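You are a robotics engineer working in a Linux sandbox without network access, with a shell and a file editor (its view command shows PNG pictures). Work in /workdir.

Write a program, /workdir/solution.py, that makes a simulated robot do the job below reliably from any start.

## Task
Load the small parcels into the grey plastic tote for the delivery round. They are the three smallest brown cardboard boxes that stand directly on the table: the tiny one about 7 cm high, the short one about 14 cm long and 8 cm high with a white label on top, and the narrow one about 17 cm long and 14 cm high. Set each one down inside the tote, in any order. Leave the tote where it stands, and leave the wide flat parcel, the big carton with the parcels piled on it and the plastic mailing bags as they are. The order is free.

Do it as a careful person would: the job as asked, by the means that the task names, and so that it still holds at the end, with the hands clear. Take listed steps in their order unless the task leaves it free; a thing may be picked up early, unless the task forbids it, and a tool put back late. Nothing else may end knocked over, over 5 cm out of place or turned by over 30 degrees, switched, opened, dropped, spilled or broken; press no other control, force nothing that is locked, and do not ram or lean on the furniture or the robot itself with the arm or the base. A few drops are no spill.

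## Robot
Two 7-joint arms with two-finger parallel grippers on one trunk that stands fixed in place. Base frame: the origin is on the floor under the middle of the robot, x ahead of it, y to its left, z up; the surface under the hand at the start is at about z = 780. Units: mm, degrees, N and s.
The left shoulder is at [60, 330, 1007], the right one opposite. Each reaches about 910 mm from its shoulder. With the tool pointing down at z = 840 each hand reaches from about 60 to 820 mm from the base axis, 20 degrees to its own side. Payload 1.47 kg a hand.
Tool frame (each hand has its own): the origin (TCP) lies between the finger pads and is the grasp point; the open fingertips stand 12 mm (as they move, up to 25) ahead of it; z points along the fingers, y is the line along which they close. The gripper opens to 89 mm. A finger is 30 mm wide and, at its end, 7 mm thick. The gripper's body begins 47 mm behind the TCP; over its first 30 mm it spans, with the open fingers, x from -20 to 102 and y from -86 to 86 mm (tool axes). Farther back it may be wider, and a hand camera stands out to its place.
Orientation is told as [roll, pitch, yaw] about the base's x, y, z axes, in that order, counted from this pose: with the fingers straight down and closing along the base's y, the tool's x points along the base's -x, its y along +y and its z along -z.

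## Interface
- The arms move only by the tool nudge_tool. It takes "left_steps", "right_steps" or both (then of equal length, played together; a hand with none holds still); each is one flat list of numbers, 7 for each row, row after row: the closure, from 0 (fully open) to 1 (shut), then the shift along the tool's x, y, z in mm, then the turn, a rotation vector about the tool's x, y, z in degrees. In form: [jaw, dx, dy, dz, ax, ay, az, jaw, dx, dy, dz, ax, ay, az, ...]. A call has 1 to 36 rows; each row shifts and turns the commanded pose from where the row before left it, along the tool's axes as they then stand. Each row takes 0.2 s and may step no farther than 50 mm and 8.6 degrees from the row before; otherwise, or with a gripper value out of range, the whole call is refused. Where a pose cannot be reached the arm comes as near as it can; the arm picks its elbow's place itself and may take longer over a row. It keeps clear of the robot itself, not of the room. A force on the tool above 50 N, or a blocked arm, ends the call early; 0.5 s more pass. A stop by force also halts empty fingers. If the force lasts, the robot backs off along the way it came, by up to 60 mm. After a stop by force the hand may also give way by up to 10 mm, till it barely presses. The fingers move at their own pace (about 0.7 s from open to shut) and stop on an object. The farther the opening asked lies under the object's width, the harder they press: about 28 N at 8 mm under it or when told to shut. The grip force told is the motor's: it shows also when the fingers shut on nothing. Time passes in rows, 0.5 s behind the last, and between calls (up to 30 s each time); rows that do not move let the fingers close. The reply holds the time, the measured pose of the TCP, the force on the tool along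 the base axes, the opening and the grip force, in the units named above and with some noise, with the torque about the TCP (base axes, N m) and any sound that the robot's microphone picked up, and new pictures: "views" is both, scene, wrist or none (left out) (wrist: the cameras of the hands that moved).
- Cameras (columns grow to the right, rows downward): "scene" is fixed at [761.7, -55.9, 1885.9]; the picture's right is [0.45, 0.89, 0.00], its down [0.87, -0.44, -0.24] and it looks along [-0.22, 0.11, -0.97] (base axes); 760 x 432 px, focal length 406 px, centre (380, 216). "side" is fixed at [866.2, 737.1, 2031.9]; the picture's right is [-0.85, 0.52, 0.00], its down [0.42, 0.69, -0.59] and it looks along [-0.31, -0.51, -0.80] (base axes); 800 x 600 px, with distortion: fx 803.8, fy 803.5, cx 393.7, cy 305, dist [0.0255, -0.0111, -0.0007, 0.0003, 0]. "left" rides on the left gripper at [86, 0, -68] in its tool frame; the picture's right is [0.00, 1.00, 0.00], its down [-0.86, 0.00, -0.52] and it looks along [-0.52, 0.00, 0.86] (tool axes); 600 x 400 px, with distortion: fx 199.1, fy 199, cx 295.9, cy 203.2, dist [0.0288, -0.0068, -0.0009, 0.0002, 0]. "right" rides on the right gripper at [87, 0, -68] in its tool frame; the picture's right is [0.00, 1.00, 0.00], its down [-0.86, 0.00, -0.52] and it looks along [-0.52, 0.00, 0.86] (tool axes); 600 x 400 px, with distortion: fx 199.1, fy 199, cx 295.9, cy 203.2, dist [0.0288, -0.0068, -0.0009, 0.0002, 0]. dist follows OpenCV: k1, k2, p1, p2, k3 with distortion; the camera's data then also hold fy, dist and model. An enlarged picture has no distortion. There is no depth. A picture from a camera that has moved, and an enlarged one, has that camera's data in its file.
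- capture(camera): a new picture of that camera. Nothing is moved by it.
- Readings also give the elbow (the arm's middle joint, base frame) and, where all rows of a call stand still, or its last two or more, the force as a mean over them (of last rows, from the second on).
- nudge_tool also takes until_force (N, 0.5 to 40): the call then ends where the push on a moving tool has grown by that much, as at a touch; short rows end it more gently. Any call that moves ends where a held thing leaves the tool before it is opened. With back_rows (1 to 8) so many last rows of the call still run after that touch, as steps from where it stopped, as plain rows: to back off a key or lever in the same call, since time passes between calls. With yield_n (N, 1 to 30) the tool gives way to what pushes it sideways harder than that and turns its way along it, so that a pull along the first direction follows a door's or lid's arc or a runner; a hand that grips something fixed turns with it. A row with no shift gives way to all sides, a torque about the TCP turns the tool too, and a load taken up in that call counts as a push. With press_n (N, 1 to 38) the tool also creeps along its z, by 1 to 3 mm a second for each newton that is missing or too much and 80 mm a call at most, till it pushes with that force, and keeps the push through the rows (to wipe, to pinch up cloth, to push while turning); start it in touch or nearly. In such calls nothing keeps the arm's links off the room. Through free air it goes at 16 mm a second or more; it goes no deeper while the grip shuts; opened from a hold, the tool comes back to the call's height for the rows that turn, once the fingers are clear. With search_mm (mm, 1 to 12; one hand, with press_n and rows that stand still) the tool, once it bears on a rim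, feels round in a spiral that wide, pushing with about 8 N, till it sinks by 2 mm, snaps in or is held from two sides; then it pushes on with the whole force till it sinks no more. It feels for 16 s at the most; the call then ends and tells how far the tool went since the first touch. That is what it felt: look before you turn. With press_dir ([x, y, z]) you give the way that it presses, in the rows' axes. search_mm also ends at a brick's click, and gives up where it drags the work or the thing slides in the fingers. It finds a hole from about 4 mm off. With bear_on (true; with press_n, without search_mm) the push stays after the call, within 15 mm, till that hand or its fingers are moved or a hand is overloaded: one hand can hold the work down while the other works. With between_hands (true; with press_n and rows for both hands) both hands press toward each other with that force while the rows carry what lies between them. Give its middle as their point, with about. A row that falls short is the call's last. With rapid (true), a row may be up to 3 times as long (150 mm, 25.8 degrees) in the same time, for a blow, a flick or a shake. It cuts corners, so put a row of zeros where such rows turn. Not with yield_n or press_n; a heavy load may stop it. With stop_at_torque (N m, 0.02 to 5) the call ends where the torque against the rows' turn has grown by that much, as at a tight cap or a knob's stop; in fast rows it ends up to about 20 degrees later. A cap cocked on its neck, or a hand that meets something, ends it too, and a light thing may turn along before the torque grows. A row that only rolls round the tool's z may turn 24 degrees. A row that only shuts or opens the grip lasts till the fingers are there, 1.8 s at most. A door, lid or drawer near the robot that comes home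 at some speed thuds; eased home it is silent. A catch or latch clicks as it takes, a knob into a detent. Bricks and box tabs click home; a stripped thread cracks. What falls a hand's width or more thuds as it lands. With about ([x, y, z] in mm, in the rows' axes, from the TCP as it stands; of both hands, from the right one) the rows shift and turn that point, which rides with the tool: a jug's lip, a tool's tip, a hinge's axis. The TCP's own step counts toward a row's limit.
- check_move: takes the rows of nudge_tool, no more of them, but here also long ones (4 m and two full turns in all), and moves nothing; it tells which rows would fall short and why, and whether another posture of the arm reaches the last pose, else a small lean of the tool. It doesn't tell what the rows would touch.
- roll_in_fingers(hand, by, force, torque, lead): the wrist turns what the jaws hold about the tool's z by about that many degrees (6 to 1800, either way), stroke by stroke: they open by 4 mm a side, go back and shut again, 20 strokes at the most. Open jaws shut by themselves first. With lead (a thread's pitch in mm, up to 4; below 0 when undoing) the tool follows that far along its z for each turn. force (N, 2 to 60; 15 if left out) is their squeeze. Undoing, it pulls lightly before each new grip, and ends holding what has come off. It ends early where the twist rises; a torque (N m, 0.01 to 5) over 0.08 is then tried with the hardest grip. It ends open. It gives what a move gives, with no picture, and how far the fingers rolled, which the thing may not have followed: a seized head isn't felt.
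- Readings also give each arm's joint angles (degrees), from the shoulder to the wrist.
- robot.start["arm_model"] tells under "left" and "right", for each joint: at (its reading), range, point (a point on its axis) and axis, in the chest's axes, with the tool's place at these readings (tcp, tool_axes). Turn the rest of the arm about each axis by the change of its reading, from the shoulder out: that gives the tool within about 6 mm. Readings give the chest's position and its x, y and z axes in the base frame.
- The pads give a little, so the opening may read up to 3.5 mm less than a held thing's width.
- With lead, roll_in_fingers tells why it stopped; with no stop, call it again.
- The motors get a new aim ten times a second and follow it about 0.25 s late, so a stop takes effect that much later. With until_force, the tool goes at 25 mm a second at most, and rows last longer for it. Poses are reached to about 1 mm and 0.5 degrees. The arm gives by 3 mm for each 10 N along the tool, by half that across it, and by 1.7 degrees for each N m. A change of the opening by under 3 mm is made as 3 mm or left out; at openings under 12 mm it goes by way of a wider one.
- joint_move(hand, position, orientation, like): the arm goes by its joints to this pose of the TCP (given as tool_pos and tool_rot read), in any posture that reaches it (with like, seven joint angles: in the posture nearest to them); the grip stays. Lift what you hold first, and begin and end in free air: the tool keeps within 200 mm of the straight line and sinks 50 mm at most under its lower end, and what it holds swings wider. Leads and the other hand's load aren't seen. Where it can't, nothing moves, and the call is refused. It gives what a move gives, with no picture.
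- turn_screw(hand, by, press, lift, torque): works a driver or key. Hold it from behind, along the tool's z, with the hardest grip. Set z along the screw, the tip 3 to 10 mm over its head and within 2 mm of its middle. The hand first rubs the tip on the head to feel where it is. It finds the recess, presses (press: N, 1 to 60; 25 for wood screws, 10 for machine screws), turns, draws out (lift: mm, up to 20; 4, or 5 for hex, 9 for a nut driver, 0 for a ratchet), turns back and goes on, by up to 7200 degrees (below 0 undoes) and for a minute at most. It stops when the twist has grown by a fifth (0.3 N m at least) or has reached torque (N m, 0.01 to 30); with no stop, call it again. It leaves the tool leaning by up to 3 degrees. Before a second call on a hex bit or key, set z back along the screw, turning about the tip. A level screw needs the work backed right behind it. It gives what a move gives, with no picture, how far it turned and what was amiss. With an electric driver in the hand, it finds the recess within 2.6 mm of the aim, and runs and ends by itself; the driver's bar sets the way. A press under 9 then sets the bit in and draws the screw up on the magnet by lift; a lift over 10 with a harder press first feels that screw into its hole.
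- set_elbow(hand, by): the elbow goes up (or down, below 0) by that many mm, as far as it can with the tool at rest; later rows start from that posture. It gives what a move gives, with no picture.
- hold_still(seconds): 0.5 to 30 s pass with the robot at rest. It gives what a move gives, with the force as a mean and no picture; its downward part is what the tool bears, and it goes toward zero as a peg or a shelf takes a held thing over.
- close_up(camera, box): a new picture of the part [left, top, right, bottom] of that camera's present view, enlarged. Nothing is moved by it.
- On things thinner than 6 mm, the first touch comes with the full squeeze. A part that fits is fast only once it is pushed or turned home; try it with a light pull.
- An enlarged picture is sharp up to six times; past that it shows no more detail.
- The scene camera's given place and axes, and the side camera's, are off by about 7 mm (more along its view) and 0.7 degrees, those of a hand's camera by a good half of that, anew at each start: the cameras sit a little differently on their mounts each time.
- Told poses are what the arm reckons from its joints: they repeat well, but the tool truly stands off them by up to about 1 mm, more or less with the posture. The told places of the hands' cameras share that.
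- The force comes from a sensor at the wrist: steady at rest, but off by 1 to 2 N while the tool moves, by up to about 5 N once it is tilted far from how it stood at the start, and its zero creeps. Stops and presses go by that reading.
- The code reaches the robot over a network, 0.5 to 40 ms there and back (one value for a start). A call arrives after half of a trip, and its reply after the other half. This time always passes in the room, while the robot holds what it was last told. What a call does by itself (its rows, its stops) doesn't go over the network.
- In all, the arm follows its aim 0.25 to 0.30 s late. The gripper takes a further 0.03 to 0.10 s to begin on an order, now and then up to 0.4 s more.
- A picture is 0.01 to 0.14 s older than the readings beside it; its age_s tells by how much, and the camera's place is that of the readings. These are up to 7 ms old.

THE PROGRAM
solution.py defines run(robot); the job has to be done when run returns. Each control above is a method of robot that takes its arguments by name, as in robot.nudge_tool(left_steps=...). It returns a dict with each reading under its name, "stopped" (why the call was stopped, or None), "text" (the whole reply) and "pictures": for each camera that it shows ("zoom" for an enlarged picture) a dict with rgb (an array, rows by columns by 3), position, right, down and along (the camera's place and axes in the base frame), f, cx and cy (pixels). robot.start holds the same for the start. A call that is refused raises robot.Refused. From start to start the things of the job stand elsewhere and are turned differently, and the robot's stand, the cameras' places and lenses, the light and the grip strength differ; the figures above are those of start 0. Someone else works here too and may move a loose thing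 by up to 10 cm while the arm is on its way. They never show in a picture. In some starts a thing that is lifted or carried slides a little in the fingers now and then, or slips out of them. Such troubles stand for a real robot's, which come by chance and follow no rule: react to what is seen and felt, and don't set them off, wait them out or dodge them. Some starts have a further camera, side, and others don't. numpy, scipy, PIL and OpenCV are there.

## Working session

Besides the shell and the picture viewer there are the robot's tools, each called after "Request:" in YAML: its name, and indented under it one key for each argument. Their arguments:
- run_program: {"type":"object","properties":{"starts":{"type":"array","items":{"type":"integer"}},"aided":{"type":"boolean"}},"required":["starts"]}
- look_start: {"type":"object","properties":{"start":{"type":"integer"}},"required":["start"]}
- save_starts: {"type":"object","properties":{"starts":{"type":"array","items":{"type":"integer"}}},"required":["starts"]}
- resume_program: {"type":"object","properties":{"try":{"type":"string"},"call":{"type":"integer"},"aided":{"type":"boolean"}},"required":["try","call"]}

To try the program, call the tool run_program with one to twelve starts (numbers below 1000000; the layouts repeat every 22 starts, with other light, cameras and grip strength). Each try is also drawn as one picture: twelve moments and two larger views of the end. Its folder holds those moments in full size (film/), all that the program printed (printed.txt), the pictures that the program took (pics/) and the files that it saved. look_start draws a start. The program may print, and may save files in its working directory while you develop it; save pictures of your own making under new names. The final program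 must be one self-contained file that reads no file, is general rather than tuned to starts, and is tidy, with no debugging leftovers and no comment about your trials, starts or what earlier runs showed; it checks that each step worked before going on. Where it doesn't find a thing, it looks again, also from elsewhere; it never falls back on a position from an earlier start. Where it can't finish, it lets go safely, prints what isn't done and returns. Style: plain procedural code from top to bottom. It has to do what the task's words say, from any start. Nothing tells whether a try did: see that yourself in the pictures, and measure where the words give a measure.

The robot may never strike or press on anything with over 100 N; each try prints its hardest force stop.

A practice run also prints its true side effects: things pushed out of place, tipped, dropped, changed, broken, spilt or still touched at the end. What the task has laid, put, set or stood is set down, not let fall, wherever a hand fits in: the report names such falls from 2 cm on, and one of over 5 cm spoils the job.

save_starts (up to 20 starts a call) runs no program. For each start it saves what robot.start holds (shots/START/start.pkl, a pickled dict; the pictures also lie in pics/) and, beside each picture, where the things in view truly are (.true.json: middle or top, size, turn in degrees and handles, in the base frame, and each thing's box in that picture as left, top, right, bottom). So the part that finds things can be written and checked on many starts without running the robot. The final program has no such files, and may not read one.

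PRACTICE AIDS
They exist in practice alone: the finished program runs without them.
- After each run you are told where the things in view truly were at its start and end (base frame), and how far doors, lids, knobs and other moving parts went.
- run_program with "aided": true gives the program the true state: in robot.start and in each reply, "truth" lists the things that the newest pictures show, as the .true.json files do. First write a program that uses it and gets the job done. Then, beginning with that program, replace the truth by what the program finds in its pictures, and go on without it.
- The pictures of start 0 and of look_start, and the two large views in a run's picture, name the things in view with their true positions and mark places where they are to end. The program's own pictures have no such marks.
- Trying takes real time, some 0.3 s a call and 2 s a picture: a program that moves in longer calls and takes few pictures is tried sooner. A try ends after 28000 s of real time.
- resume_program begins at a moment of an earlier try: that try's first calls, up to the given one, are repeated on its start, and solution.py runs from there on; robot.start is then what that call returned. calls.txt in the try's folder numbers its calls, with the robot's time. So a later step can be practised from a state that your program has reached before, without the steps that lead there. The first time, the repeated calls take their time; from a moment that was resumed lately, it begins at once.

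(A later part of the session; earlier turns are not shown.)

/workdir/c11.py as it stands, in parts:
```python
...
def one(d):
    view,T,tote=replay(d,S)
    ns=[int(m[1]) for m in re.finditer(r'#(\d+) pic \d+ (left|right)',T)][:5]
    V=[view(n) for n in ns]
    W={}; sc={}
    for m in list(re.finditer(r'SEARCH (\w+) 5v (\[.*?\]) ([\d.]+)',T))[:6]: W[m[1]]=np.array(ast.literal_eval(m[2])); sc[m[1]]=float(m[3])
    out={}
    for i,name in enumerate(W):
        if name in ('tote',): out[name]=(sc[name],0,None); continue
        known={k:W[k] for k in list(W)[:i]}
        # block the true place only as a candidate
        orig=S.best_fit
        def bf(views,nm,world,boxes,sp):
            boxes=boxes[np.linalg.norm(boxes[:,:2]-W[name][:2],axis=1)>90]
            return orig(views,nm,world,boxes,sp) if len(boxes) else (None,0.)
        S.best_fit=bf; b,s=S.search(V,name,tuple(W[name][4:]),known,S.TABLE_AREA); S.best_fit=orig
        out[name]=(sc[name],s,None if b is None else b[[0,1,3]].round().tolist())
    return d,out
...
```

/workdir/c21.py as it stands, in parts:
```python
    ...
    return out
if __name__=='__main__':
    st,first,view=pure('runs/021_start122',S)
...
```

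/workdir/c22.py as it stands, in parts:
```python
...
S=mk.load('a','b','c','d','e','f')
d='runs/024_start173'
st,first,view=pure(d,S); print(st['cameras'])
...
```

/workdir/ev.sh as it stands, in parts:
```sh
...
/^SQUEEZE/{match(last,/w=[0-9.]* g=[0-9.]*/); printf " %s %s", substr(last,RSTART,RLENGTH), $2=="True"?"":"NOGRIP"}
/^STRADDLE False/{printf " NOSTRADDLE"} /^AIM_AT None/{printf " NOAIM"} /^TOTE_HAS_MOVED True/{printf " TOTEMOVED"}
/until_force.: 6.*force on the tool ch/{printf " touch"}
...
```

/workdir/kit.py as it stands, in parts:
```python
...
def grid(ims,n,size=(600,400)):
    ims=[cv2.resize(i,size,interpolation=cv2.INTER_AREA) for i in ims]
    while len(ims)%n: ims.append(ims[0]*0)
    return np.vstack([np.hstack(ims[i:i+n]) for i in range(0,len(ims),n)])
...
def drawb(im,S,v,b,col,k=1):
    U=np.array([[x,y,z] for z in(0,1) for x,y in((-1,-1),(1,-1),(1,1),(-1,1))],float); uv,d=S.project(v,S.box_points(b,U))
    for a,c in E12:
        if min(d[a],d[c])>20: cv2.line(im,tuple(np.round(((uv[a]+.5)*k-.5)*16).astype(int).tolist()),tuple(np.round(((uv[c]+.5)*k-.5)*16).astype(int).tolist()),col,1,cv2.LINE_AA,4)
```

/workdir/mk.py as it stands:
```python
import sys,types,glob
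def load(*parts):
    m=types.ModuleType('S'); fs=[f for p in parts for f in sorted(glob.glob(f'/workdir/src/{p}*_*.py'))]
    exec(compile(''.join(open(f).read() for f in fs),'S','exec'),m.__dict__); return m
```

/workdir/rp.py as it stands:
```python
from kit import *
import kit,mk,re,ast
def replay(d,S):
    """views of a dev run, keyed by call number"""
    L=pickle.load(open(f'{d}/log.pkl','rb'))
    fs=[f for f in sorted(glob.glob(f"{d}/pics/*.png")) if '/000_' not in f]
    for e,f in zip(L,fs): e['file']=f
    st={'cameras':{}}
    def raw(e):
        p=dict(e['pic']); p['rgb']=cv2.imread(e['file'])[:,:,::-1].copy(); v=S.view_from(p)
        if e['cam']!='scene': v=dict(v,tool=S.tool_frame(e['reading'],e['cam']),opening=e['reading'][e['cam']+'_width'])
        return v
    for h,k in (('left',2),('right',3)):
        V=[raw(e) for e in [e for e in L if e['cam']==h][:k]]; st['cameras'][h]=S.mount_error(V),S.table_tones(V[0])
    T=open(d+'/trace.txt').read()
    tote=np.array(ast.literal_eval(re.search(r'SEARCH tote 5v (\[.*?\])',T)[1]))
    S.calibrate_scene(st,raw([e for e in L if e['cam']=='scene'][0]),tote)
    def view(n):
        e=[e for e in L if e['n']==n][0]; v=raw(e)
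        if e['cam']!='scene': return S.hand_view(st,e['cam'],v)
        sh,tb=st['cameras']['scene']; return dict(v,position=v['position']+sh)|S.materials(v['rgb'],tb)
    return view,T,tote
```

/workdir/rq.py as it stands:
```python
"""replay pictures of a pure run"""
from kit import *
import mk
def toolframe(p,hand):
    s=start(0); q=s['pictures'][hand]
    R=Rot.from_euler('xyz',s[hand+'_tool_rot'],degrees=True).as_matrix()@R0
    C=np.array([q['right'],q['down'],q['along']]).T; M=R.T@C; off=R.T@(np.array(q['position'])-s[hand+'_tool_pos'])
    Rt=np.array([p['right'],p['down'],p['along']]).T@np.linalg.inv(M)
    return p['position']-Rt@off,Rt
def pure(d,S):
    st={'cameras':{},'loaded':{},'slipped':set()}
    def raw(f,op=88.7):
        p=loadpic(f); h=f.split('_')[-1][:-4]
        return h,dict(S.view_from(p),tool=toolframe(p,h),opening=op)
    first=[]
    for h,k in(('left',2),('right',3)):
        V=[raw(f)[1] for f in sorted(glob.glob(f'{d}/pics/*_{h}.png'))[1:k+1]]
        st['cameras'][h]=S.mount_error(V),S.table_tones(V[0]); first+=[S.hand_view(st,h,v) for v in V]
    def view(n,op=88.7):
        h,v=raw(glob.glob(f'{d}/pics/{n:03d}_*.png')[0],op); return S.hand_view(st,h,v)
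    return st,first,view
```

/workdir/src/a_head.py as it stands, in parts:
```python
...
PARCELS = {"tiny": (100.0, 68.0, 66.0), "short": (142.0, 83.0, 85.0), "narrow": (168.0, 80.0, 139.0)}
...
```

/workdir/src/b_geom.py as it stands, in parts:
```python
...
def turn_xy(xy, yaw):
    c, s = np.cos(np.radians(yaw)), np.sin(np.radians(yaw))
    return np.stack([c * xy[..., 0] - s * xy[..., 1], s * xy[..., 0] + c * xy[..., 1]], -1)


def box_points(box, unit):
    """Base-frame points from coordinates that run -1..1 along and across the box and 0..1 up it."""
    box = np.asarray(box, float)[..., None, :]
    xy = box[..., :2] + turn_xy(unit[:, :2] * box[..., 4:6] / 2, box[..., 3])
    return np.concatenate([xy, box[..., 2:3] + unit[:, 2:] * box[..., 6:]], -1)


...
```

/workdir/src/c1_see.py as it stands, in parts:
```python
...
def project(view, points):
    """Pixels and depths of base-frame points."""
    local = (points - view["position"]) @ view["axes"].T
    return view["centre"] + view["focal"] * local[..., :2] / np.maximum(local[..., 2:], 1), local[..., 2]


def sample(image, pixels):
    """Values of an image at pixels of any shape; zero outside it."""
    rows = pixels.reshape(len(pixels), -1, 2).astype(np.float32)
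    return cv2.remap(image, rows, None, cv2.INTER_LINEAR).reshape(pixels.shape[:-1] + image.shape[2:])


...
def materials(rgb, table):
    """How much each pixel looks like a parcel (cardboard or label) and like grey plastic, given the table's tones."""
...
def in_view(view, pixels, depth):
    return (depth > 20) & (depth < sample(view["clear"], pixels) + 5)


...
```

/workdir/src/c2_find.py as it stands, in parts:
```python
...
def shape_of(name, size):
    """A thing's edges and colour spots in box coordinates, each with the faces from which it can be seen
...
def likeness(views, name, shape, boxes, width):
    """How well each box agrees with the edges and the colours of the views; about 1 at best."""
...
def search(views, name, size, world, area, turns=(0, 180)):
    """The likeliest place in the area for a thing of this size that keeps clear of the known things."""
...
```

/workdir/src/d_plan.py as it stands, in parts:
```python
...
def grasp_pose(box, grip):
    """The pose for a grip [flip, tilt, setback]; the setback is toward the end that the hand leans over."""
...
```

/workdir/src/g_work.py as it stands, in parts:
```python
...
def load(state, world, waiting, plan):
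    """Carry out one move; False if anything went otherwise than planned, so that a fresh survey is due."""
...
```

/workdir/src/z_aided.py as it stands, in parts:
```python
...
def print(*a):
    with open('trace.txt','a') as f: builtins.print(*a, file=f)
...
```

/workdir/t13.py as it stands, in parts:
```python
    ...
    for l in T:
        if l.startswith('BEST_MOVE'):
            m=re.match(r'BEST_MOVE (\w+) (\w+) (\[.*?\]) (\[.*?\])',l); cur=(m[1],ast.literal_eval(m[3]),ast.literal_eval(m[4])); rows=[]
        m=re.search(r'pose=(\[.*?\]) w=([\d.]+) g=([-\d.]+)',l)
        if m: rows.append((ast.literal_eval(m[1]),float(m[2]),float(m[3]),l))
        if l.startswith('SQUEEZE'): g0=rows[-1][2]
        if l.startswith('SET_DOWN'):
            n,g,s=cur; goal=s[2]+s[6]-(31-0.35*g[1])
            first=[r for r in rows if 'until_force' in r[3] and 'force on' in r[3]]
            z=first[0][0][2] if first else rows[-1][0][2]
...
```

```bash
cd /workdir && cat > c23.py <<'E'
from rq import *
import rp,re,ast,sys,itertools,time
from multiprocessing import Pool
S=mk.load('a','b','c','d','e','f')
def held_box(pose,box,grip):
    b=np.array([0,0,0,pose[3]-grip[0],*box[4:]],float)
    b[:3]=pose[:3]-S.grasp_pose(b,grip)[:3]; return b
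def seat(view,name,box):
    tcp,axes=view['tool']; shape=S.shape_of(name,box[4:]); along=S.turn_xy(np.array([1.,0]),box[3])
    def score(seats,width):
        out=np.zeros(len(seats))
        for pitch in np.unique(seats[:,2]):
            k=seats[:,2]==pitch
            turn=Rot.from_rotvec(axes[:,1]*pitch,degrees=True)
            v=dict(view,position=tcp+turn.apply(view['position']-tcp),axes=turn.apply(view['axes']))
            boxes=np.tile(box,(k.sum(),1)); boxes[:,:2]+=seats[k,1:2]*along; boxes[:,2]-=seats[k,0]
            out[k]=S.likeness([v],name,shape,boxes,width)
        return out
    G=np.array(list(itertools.product(range(-4,45,2),range(-16,17,4),range(-44,45,2))),float)
    sc=score(G,'wide'); return G[sc.argmax()],sc.max(),sc[G[:,0]<12].max()
def draw(view,box,s):
    tcp,axes=view['tool']; turn=Rot.from_rotvec(axes[:,1]*s[2],degrees=True)
    v=dict(view,position=tcp+turn.apply(view['position']-tcp),axes=turn.apply(view['axes']))
    b=box.copy(); b[:2]+=s[1]*S.turn_xy(np.array([1.,0]),box[3]); b[2]-=s[0]
    im=np.uint8(view['rgb'])[:,:,::-1].copy(); drawb(im,S,v,b,(0,255,0)); return im
def cases(d):
    try: view,T,tote=rp.replay(d,S)
    except Exception as e: return []
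    out=[]; pic=None
    for l in T.split('\n'):
        if l.startswith('BEST_MOVE'):
            m=re.match(r'BEST_MOVE (\w+) (\w+) (\[.*?\]) (\[.*?\])',l); cur=(m[1],m[2],ast.literal_eval(m[3]),np.array(ast.literal_eval(m[4]))); rows=[]; pic=None
        m=re.match(r'  #(\d+) pic \d+ (left|right)',l)
        if m: last=int(m[1])
        m=re.search(r'pose=(\[.*?\]) w=',l)
        if m and 'cur' in dir(): rows.append((ast.literal_eval(m[1]),l))
        if l.startswith('TOTE_HAS'): pic=last; pose=np.array(rows[-1][0]); rows=[]
        if l.startswith('SET_DOWN') and pic:
            n,h,g,s=cur; goal=s[2]+s[6]-(31-0.35*g[1])
            first=[r for r in rows if 'until_force' in r[1] and 'force on' in r[1]]
            z=first[0][0][2] if first else rows[-1][0][2]
            v=view(pic); out.append((d[5:],n,round(z-goal,1),g,held_box(pose,s,g),{k:(np.float16(x) if isinstance(x,np.ndarray) and x.size>1000 else x) for k,x in v.items() if not k.startswith(('card','plastic'))})); pic=None
    return out
if __name__=='__main__':
    R=[]
    for d,n,pic,name in(('runs/024_start173','narrow',88,'narrow'),('runs/022_start155','narrow',120,'narrow'),('runs/022_start155','narrow',164,'narrow')):
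        st,first,view=pure(d,S); v=view(pic,80); t,A=v['tool']
        pose=np.append(t,[np.degrees(np.arctan2(A[0,1],-A[1,1])),np.degrees(np.arcsin(A[2,0]))]); g=(0,round(pose[4]/5)*5,0)
        R.append((d[5:],n,70 if pic!=164 else 0,g,held_box(pose,np.array([0,0,0,0,*S.PARCELS[n]]),g),v))
    with Pool(2) as p: R+=sum(p.map(cases,[d for d in sorted(glob.glob('runs/01[5789]_start*'))+glob.glob('runs/025_*')]),[])
    pickle.dump(R,open('/tmp/c23.pkl','wb')); print(len(R))
E
time OMP_NUM_THREADS=1 python c23.py; cat > c24.py <<'E'
from c23 import *
R=pickle.load(open('/tmp/c23.pkl','rb'))
def f(r):
    v={k:(np.float32(x) if isinstance(x,np.ndarray) and x.dtype==np.float16 else x) for k,x in r[5].items()}
    t=time.process_time(); s,sc,sc0=seat(v,r[1],r[4]); return r[0],r[1],r[2],r[3][1],s.tolist(),round(float(sc),2),round(float(sc0),2),round(time.process_time()-t,1),draw(v,r[4],s)
with Pool(2) as p: O=p.map(f,R)
ims=[]
for n in S.PARCELS:
    o=sorted([x for x in O if x[1]==n],key=lambda x:-x[4][0]); print(n,len(o),'score',np.percentile([x[5] for x in o],[0,10,50]))
    for x in o[:9]: print('  ',x[:8])
    print('   big dz:',[(x[2],x[4]) for x in o if x[2]>15])
    ims+=[x[8] for x in o[:4]]
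cv2.imwrite('v.png',grid(ims,4,(480,320)))
E
time OMP_NUM_THREADS=1 python c24.py
```

```text
158
tiny 53 score [0.67  0.844 1.01 ]
   ('017_start97', 'tiny', np.float64(69.3), 30.0, [44.0, -8.0, 42.0], 0.67, 0.61, 0.3)
   ('017_start97', 'tiny', np.float64(1.4), 20.0, [14.0, 8.0, 16.0], 1.04, 0.98, 0.3)
   ('019_start125', 'tiny', np.float64(16.9), 0.0, [12.0, 0.0, 0.0], 1.02, 0.85, 0.3)
   ('015_start79', 'tiny', np.float64(1.5), 0.0, [10.0, 16.0, -28.0], 1.02, 1.02, 0.3)
   ('015_start74', 'tiny', np.float64(11.4), 0.0, [8.0, 0.0, 0.0], 0.82, 0.82, 0.3)
   ('015_start77', 'tiny', np.float64(9.8), 0.0, [8.0, 0.0, 0.0], 0.84, 0.84, 0.2)
   ('015_start73', 'tiny', np.float64(17.9), 35.0, [6.0, 0.0, 0.0], 1.06, 1.06, 0.2)
   ('017_start100', 'tiny', np.float64(9.1), 15.0, [6.0, 0.0, 0.0], 1.06, 1.06, 0.2)
   ('017_start104', 'tiny', np.float64(26.7), 30.0, [6.0, 0.0, 0.0], 1.06, 1.06, 0.3)
   big dz: [(np.float64(69.3), [44.0, -8.0, 42.0]), (np.float64(16.9), [12.0, 0.0, 0.0]), (np.float64(17.9), [6.0, 0.0, 0.0]), (np.float64(26.7), [6.0, 0.0, 0.0]), (np.float64(16.5), [6.0, 4.0, 2.0]), (np.float64(97.9), [2.0, 0.0, -2.0]), (np.float64(18.9), [0.0, 4.0, 10.0])]
short 51 score [0.58 0.64 0.77]
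   ('017_start104', 'short', np.float64(25.4), 0.0, [26.0, 4.0, -4.0], 0.93, 0.92, 0.4)
   ('018_start114', 'short', np.float64(24.5), 5.0, [22.0, -4.0, -4.0], 0.88, 0.74, 0.4)
   ('018_start108', 'short', np.float64(24.7), 0.0, [18.0, 0.0, 0.0], 0.71, 0.7, 0.4)
   ('018_start111', 'short', np.float64(13.0), 15.0, [14.0, 0.0, -6.0], 0.75, 0.73, 0.4)
   ('015_start73', 'short', np.float64(13.4), 10.0, [12.0, -4.0, -2.0], 0.64, 0.63, 0.3)
   ('019_start125', 'short', np.float64(12.6), 5.0, [12.0, 0.0, 0.0], 0.89, 0.75, 0.4)
   ('025_start173', 'short', np.float64(16.0), 30.0, [12.0, 4.0, -2.0], 1.08, 1.05, 0.4)
   ('015_start75', 'short', np.float64(9.5), 0.0, [10.0, -4.0, -4.0], 0.63, 0.63, 0.2)
   ('017_start101', 'short', np.float64(9.9), 0.0, [10.0, 0.0, 0.0], 0.83, 0.83, 0.3)
   big dz: [(np.float64(25.4), [26.0, 4.0, -4.0]), (np.float64(24.5), [22.0, -4.0, -4.0]), (np.float64(24.7), [18.0, 0.0, 0.0]), (np.float64(16.0), [12.0, 4.0, -2.0]), (np.float64(21.7), [8.0, 0.0, -2.0])]
narrow 54 score [0.6   0.72  0.815]
   ('024_start173', 'narrow', 70, 0, [44.0, 16.0, 16.0], 1.06, 0.83, 0.4)
   ('015_start75', 'narrow', np.float64(1.2), 0.0, [44.0, 0.0, -12.0], 0.64, 0.55, 0.3)
   ('015_start76', 'narrow', np.float64(4.5), 0.0, [32.0, 0.0, 36.0], 0.82, 0.8, 0.3)
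   ('015_start74', 'narrow', np.float64(6.8), 0.0, [30.0, -4.0, 36.0], 0.79, 0.72, 0.3)
   ('015_start82', 'narrow', np.float64(1.4), 0.0, [30.0, 4.0, 40.0], 0.74, 0.72, 0.3)
   ('018_start117', 'narrow', np.float64(5.3), 0.0, [28.0, -4.0, 40.0], 0.79, 0.76, 0.4)
   ('015_start73', 'narrow', np.float64(6.4), 0.0, [24.0, -4.0, 28.0], 0.77, 0.72, 0.3)
   ('018_start110', 'narrow', np.float64(0.8), 0.0, [24.0, 4.0, 38.0], 0.74, 0.6, 0.4)
   ('018_start116', 'narrow', np.float64(6.1), 0.0, [24.0, -16.0, 40.0], 0.75, 0.67, 0.4)
   big dz: [(70, [44.0, 16.0, 16.0]), (np.float64(20.0), [6.0, 4.0, 4.0]), (np.float64(18.8), [-2.0, 0.0, 0.0]), (np.float64(15.1), [-2.0, 0.0, 8.0]), (70, [-4.0, 16.0, 44.0])]
real	1m29.030s
user	2m2.278s
sys	0m14.408s

real	0m31.088s
user	0m55.818s
sys	0m3.417s
```

View /workdir/v.png

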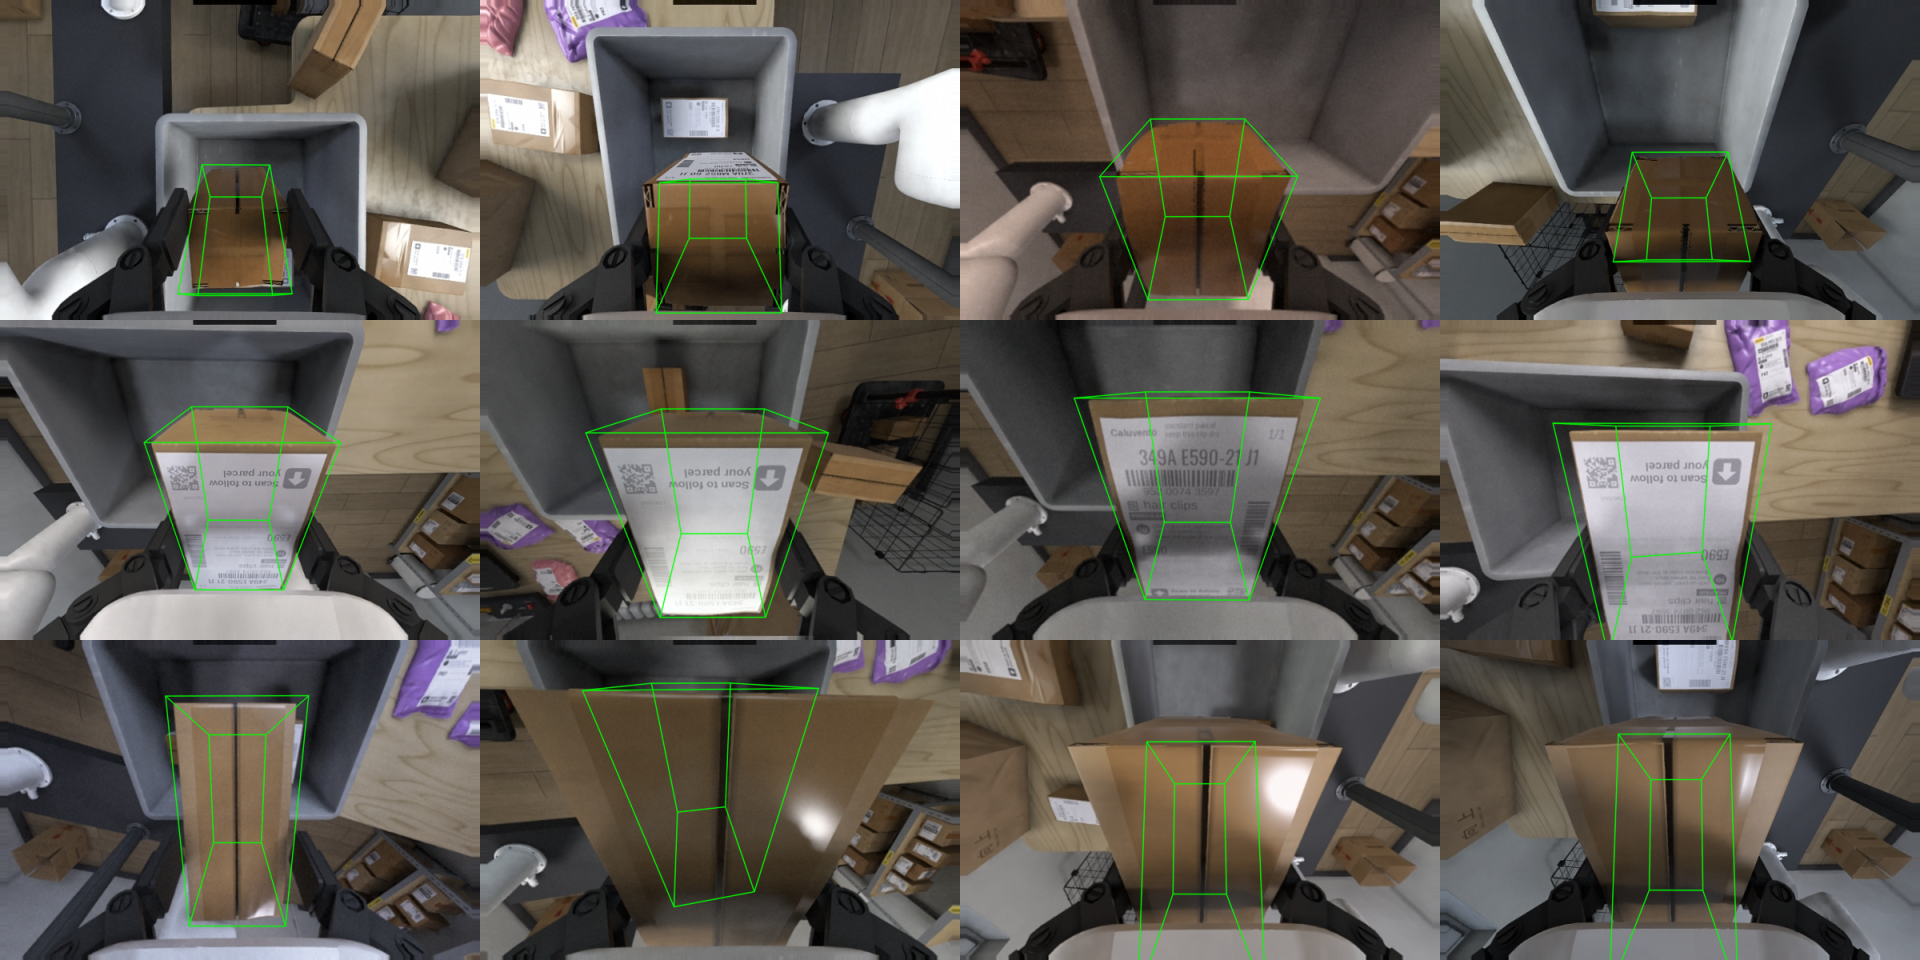

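```bash
cd /workdir && cat > c25.py <<'E'
from c23 import *
R=pickle.load(open('/tmp/c23.pkl','rb'))
def cover(v,box):
    U=np.array(list(itertools.product(np.linspace(-0.9,0.9,25),np.linspace(-0.85,0.85,15),(1,))))
    px,dp=S.project(v,S.box_points(box,U)); w=S.in_view(v,px,dp)/dp**2
    return float((w*(S.sample(v['parcel'],px)>0)).sum()/w.sum())
O=[]
for r in R:
    v={k:(np.float32(x) if isinstance(x,np.ndarray) and x.dtype==np.float16 else x) for k,x in r[5].items()}
    v['parcel']=S.materials(v['rgb'],np.float32([0,0,0]))['parcel'] if 0 else v['parcel']
    O.append((r[1],round(cover(v,r[4]),2),float(r[2]),r[3][1],r[0],v))
ims=[]
for n in S.PARCELS:
    o=sorted([x for x in O if x[0]==n],key=lambda x:x[1]); print(n,np.percentile([x[1] for x in o],[25,50])); print('  ',[x[1:4] for x in o[:14]])
    for x in o[:3]: ims+=[np.uint8(x[5]['rgb'])[:,:,::-1],cv2.cvtColor(np.uint8(127+127*x[5]['parcel']),cv2.COLOR_GRAY2BGR)]
cv2.imwrite('v.png',grid(ims,6,(330,220)))
E
python c25.py
```

```text
tiny [0.89 0.96]
   [(0.59, 4.2, 0.0), (0.62, 69.3, 30.0), (0.65, 11.6, 0.0), (0.68, 0.6, 0.0), (0.68, 7.7, 0.0), (0.7, 0.5, 0.0), (0.73, -0.7, 0.0), (0.75, 0.9, 0.0), (0.81, 1.5, 0.0), (0.84, 1.5, 0.0), (0.85, 11.4, 0.0), (0.86, 1.1, 0.0), (0.89, 1.7, 0.0), (0.89, 16.5, 30.0)]
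short [0.655 0.73 ]
   [(0.55, 1.3, 0.0), (0.55, 1.5, 0.0), (0.55, 1.2, 0.0), (0.56, -0.4, 0.0), (0.57, 5.9, 15.0), (0.58, 0.5, 0.0), (0.59, 11.4, 0.0), (0.6, 1.2, 0.0), (0.61, 0.3, 10.0), (0.62, 24.7, 0.0), (0.63, 1.5, 0.0), (0.65, 7.8, 0.0), (0.65, 16.0, 30.0), (0.66, 1.2, 0.0)]
narrow [0.9   0.935]
   [(0.61, 70.0, 0), (0.67, 70.0, 0), (0.83, 1.4, 0.0), (0.83, 0.9, 0.0), (0.84, 0.0, 0), (0.84, 0.7, 0.0), (0.84, 8.8, 0.0), (0.86, 6.8, 0.0), (0.86, 14.9, 0.0), (0.87, 1.2, 0.0), (0.87, 1.2, 0.0), (0.88, 5.3, 0.0), (0.89, 0.8, 0.0), (0.9, -0.3, 0.0)]
```

View /workdir/v.png

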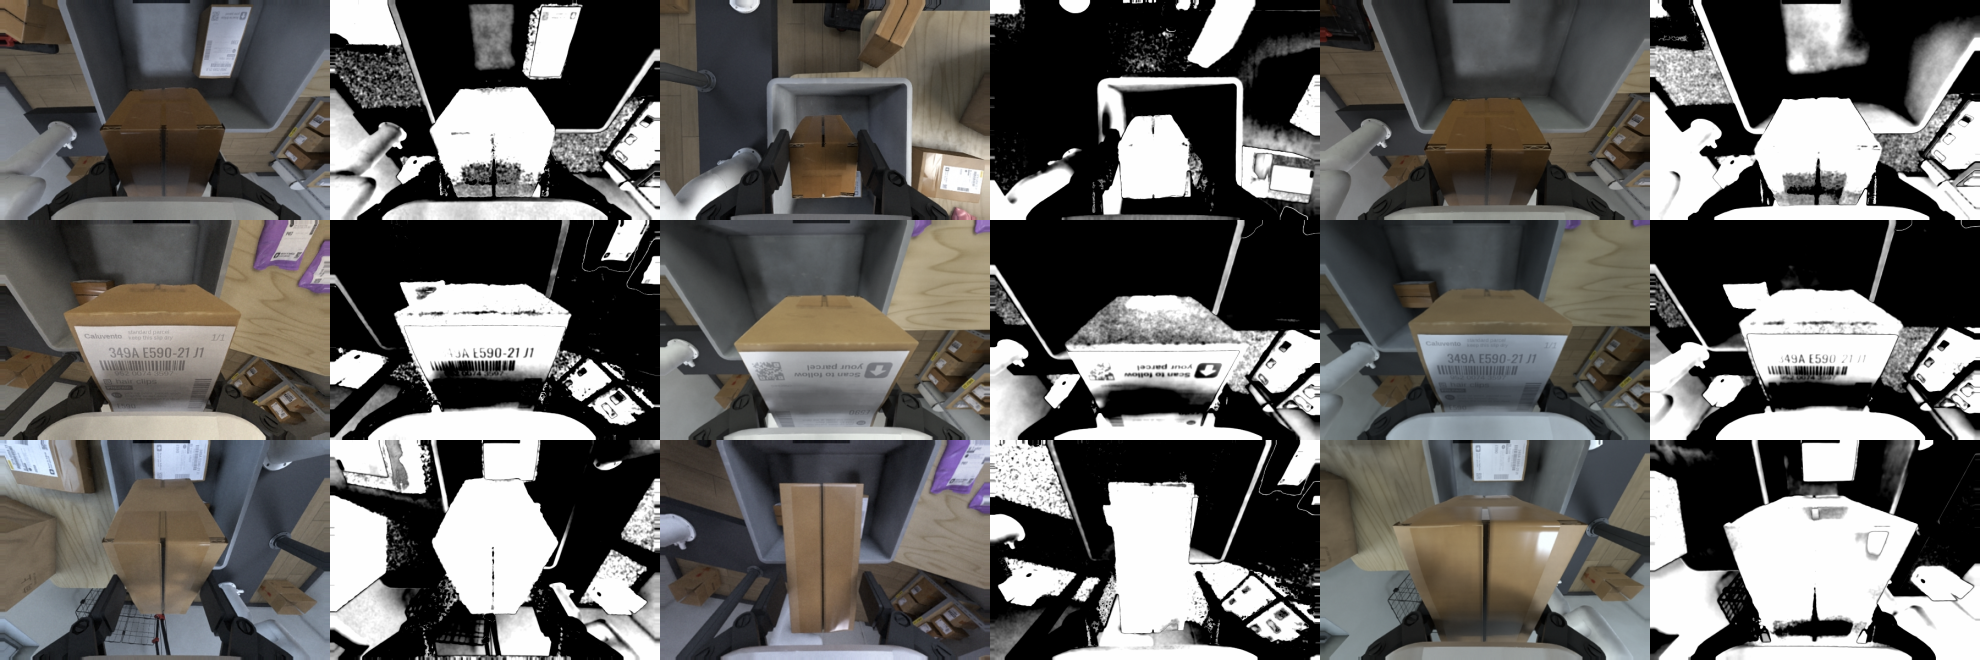

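```bash
cd /workdir && ls && cat build.sh && wc -l src/* && diff -r src bak/src_1840 && echo same
```

```text
bak
build.sh
build_aided.sh
c1.py
c10.pkl
c10.py
c11.py
c12.py
c13.py
c14.py
c15.py
c16.pkl
c16.py
c17.py
c18.py
c19.py
c2.py
c20.pkl
c20.py
c21.pkl
c21.py
c22.py
c23.py
c24.py
c25.py
c3.py
c4.py
c5.py
c6.py
c7.py
c8.py
c9.py
cl.py
edit.py
ev.sh
exp.sh
kit.py
mk.py
mont.py
my
pics
q1.py
q2.py
q3.py
rp.py
rq.py
runs
shots
solution.py
src
start0
summ.py
t1.py
t10.py
t11.py
t12.py
t13.py
t2.py
t3.py
t4.py
t5.py
t6.py
t7.py
t8.py
t9.py
top.py
tops.png
v.png
x1.py
x2.py
x3.py
x4.py
x5.py
# usage: build.sh [dev]
cd /workdir; cat src/[a-h]*_*.py > solution.py; [ "$1" = dev ] && cat src/y_dev.py >> solution.py; python -c "import solution" && wc -l solution.py
   56 src/a_head.py
  138 src/b_geom.py
  134 src/c1_see.py
  151 src/c2_find.py
  201 src/d_plan.py
  110 src/e_move.py
  122 src/f_look.py
  162 src/g_work.py
  105 src/h_job.py
   42 src/y_dev.py
   91 src/z_aided.py
 1312 total
same
```

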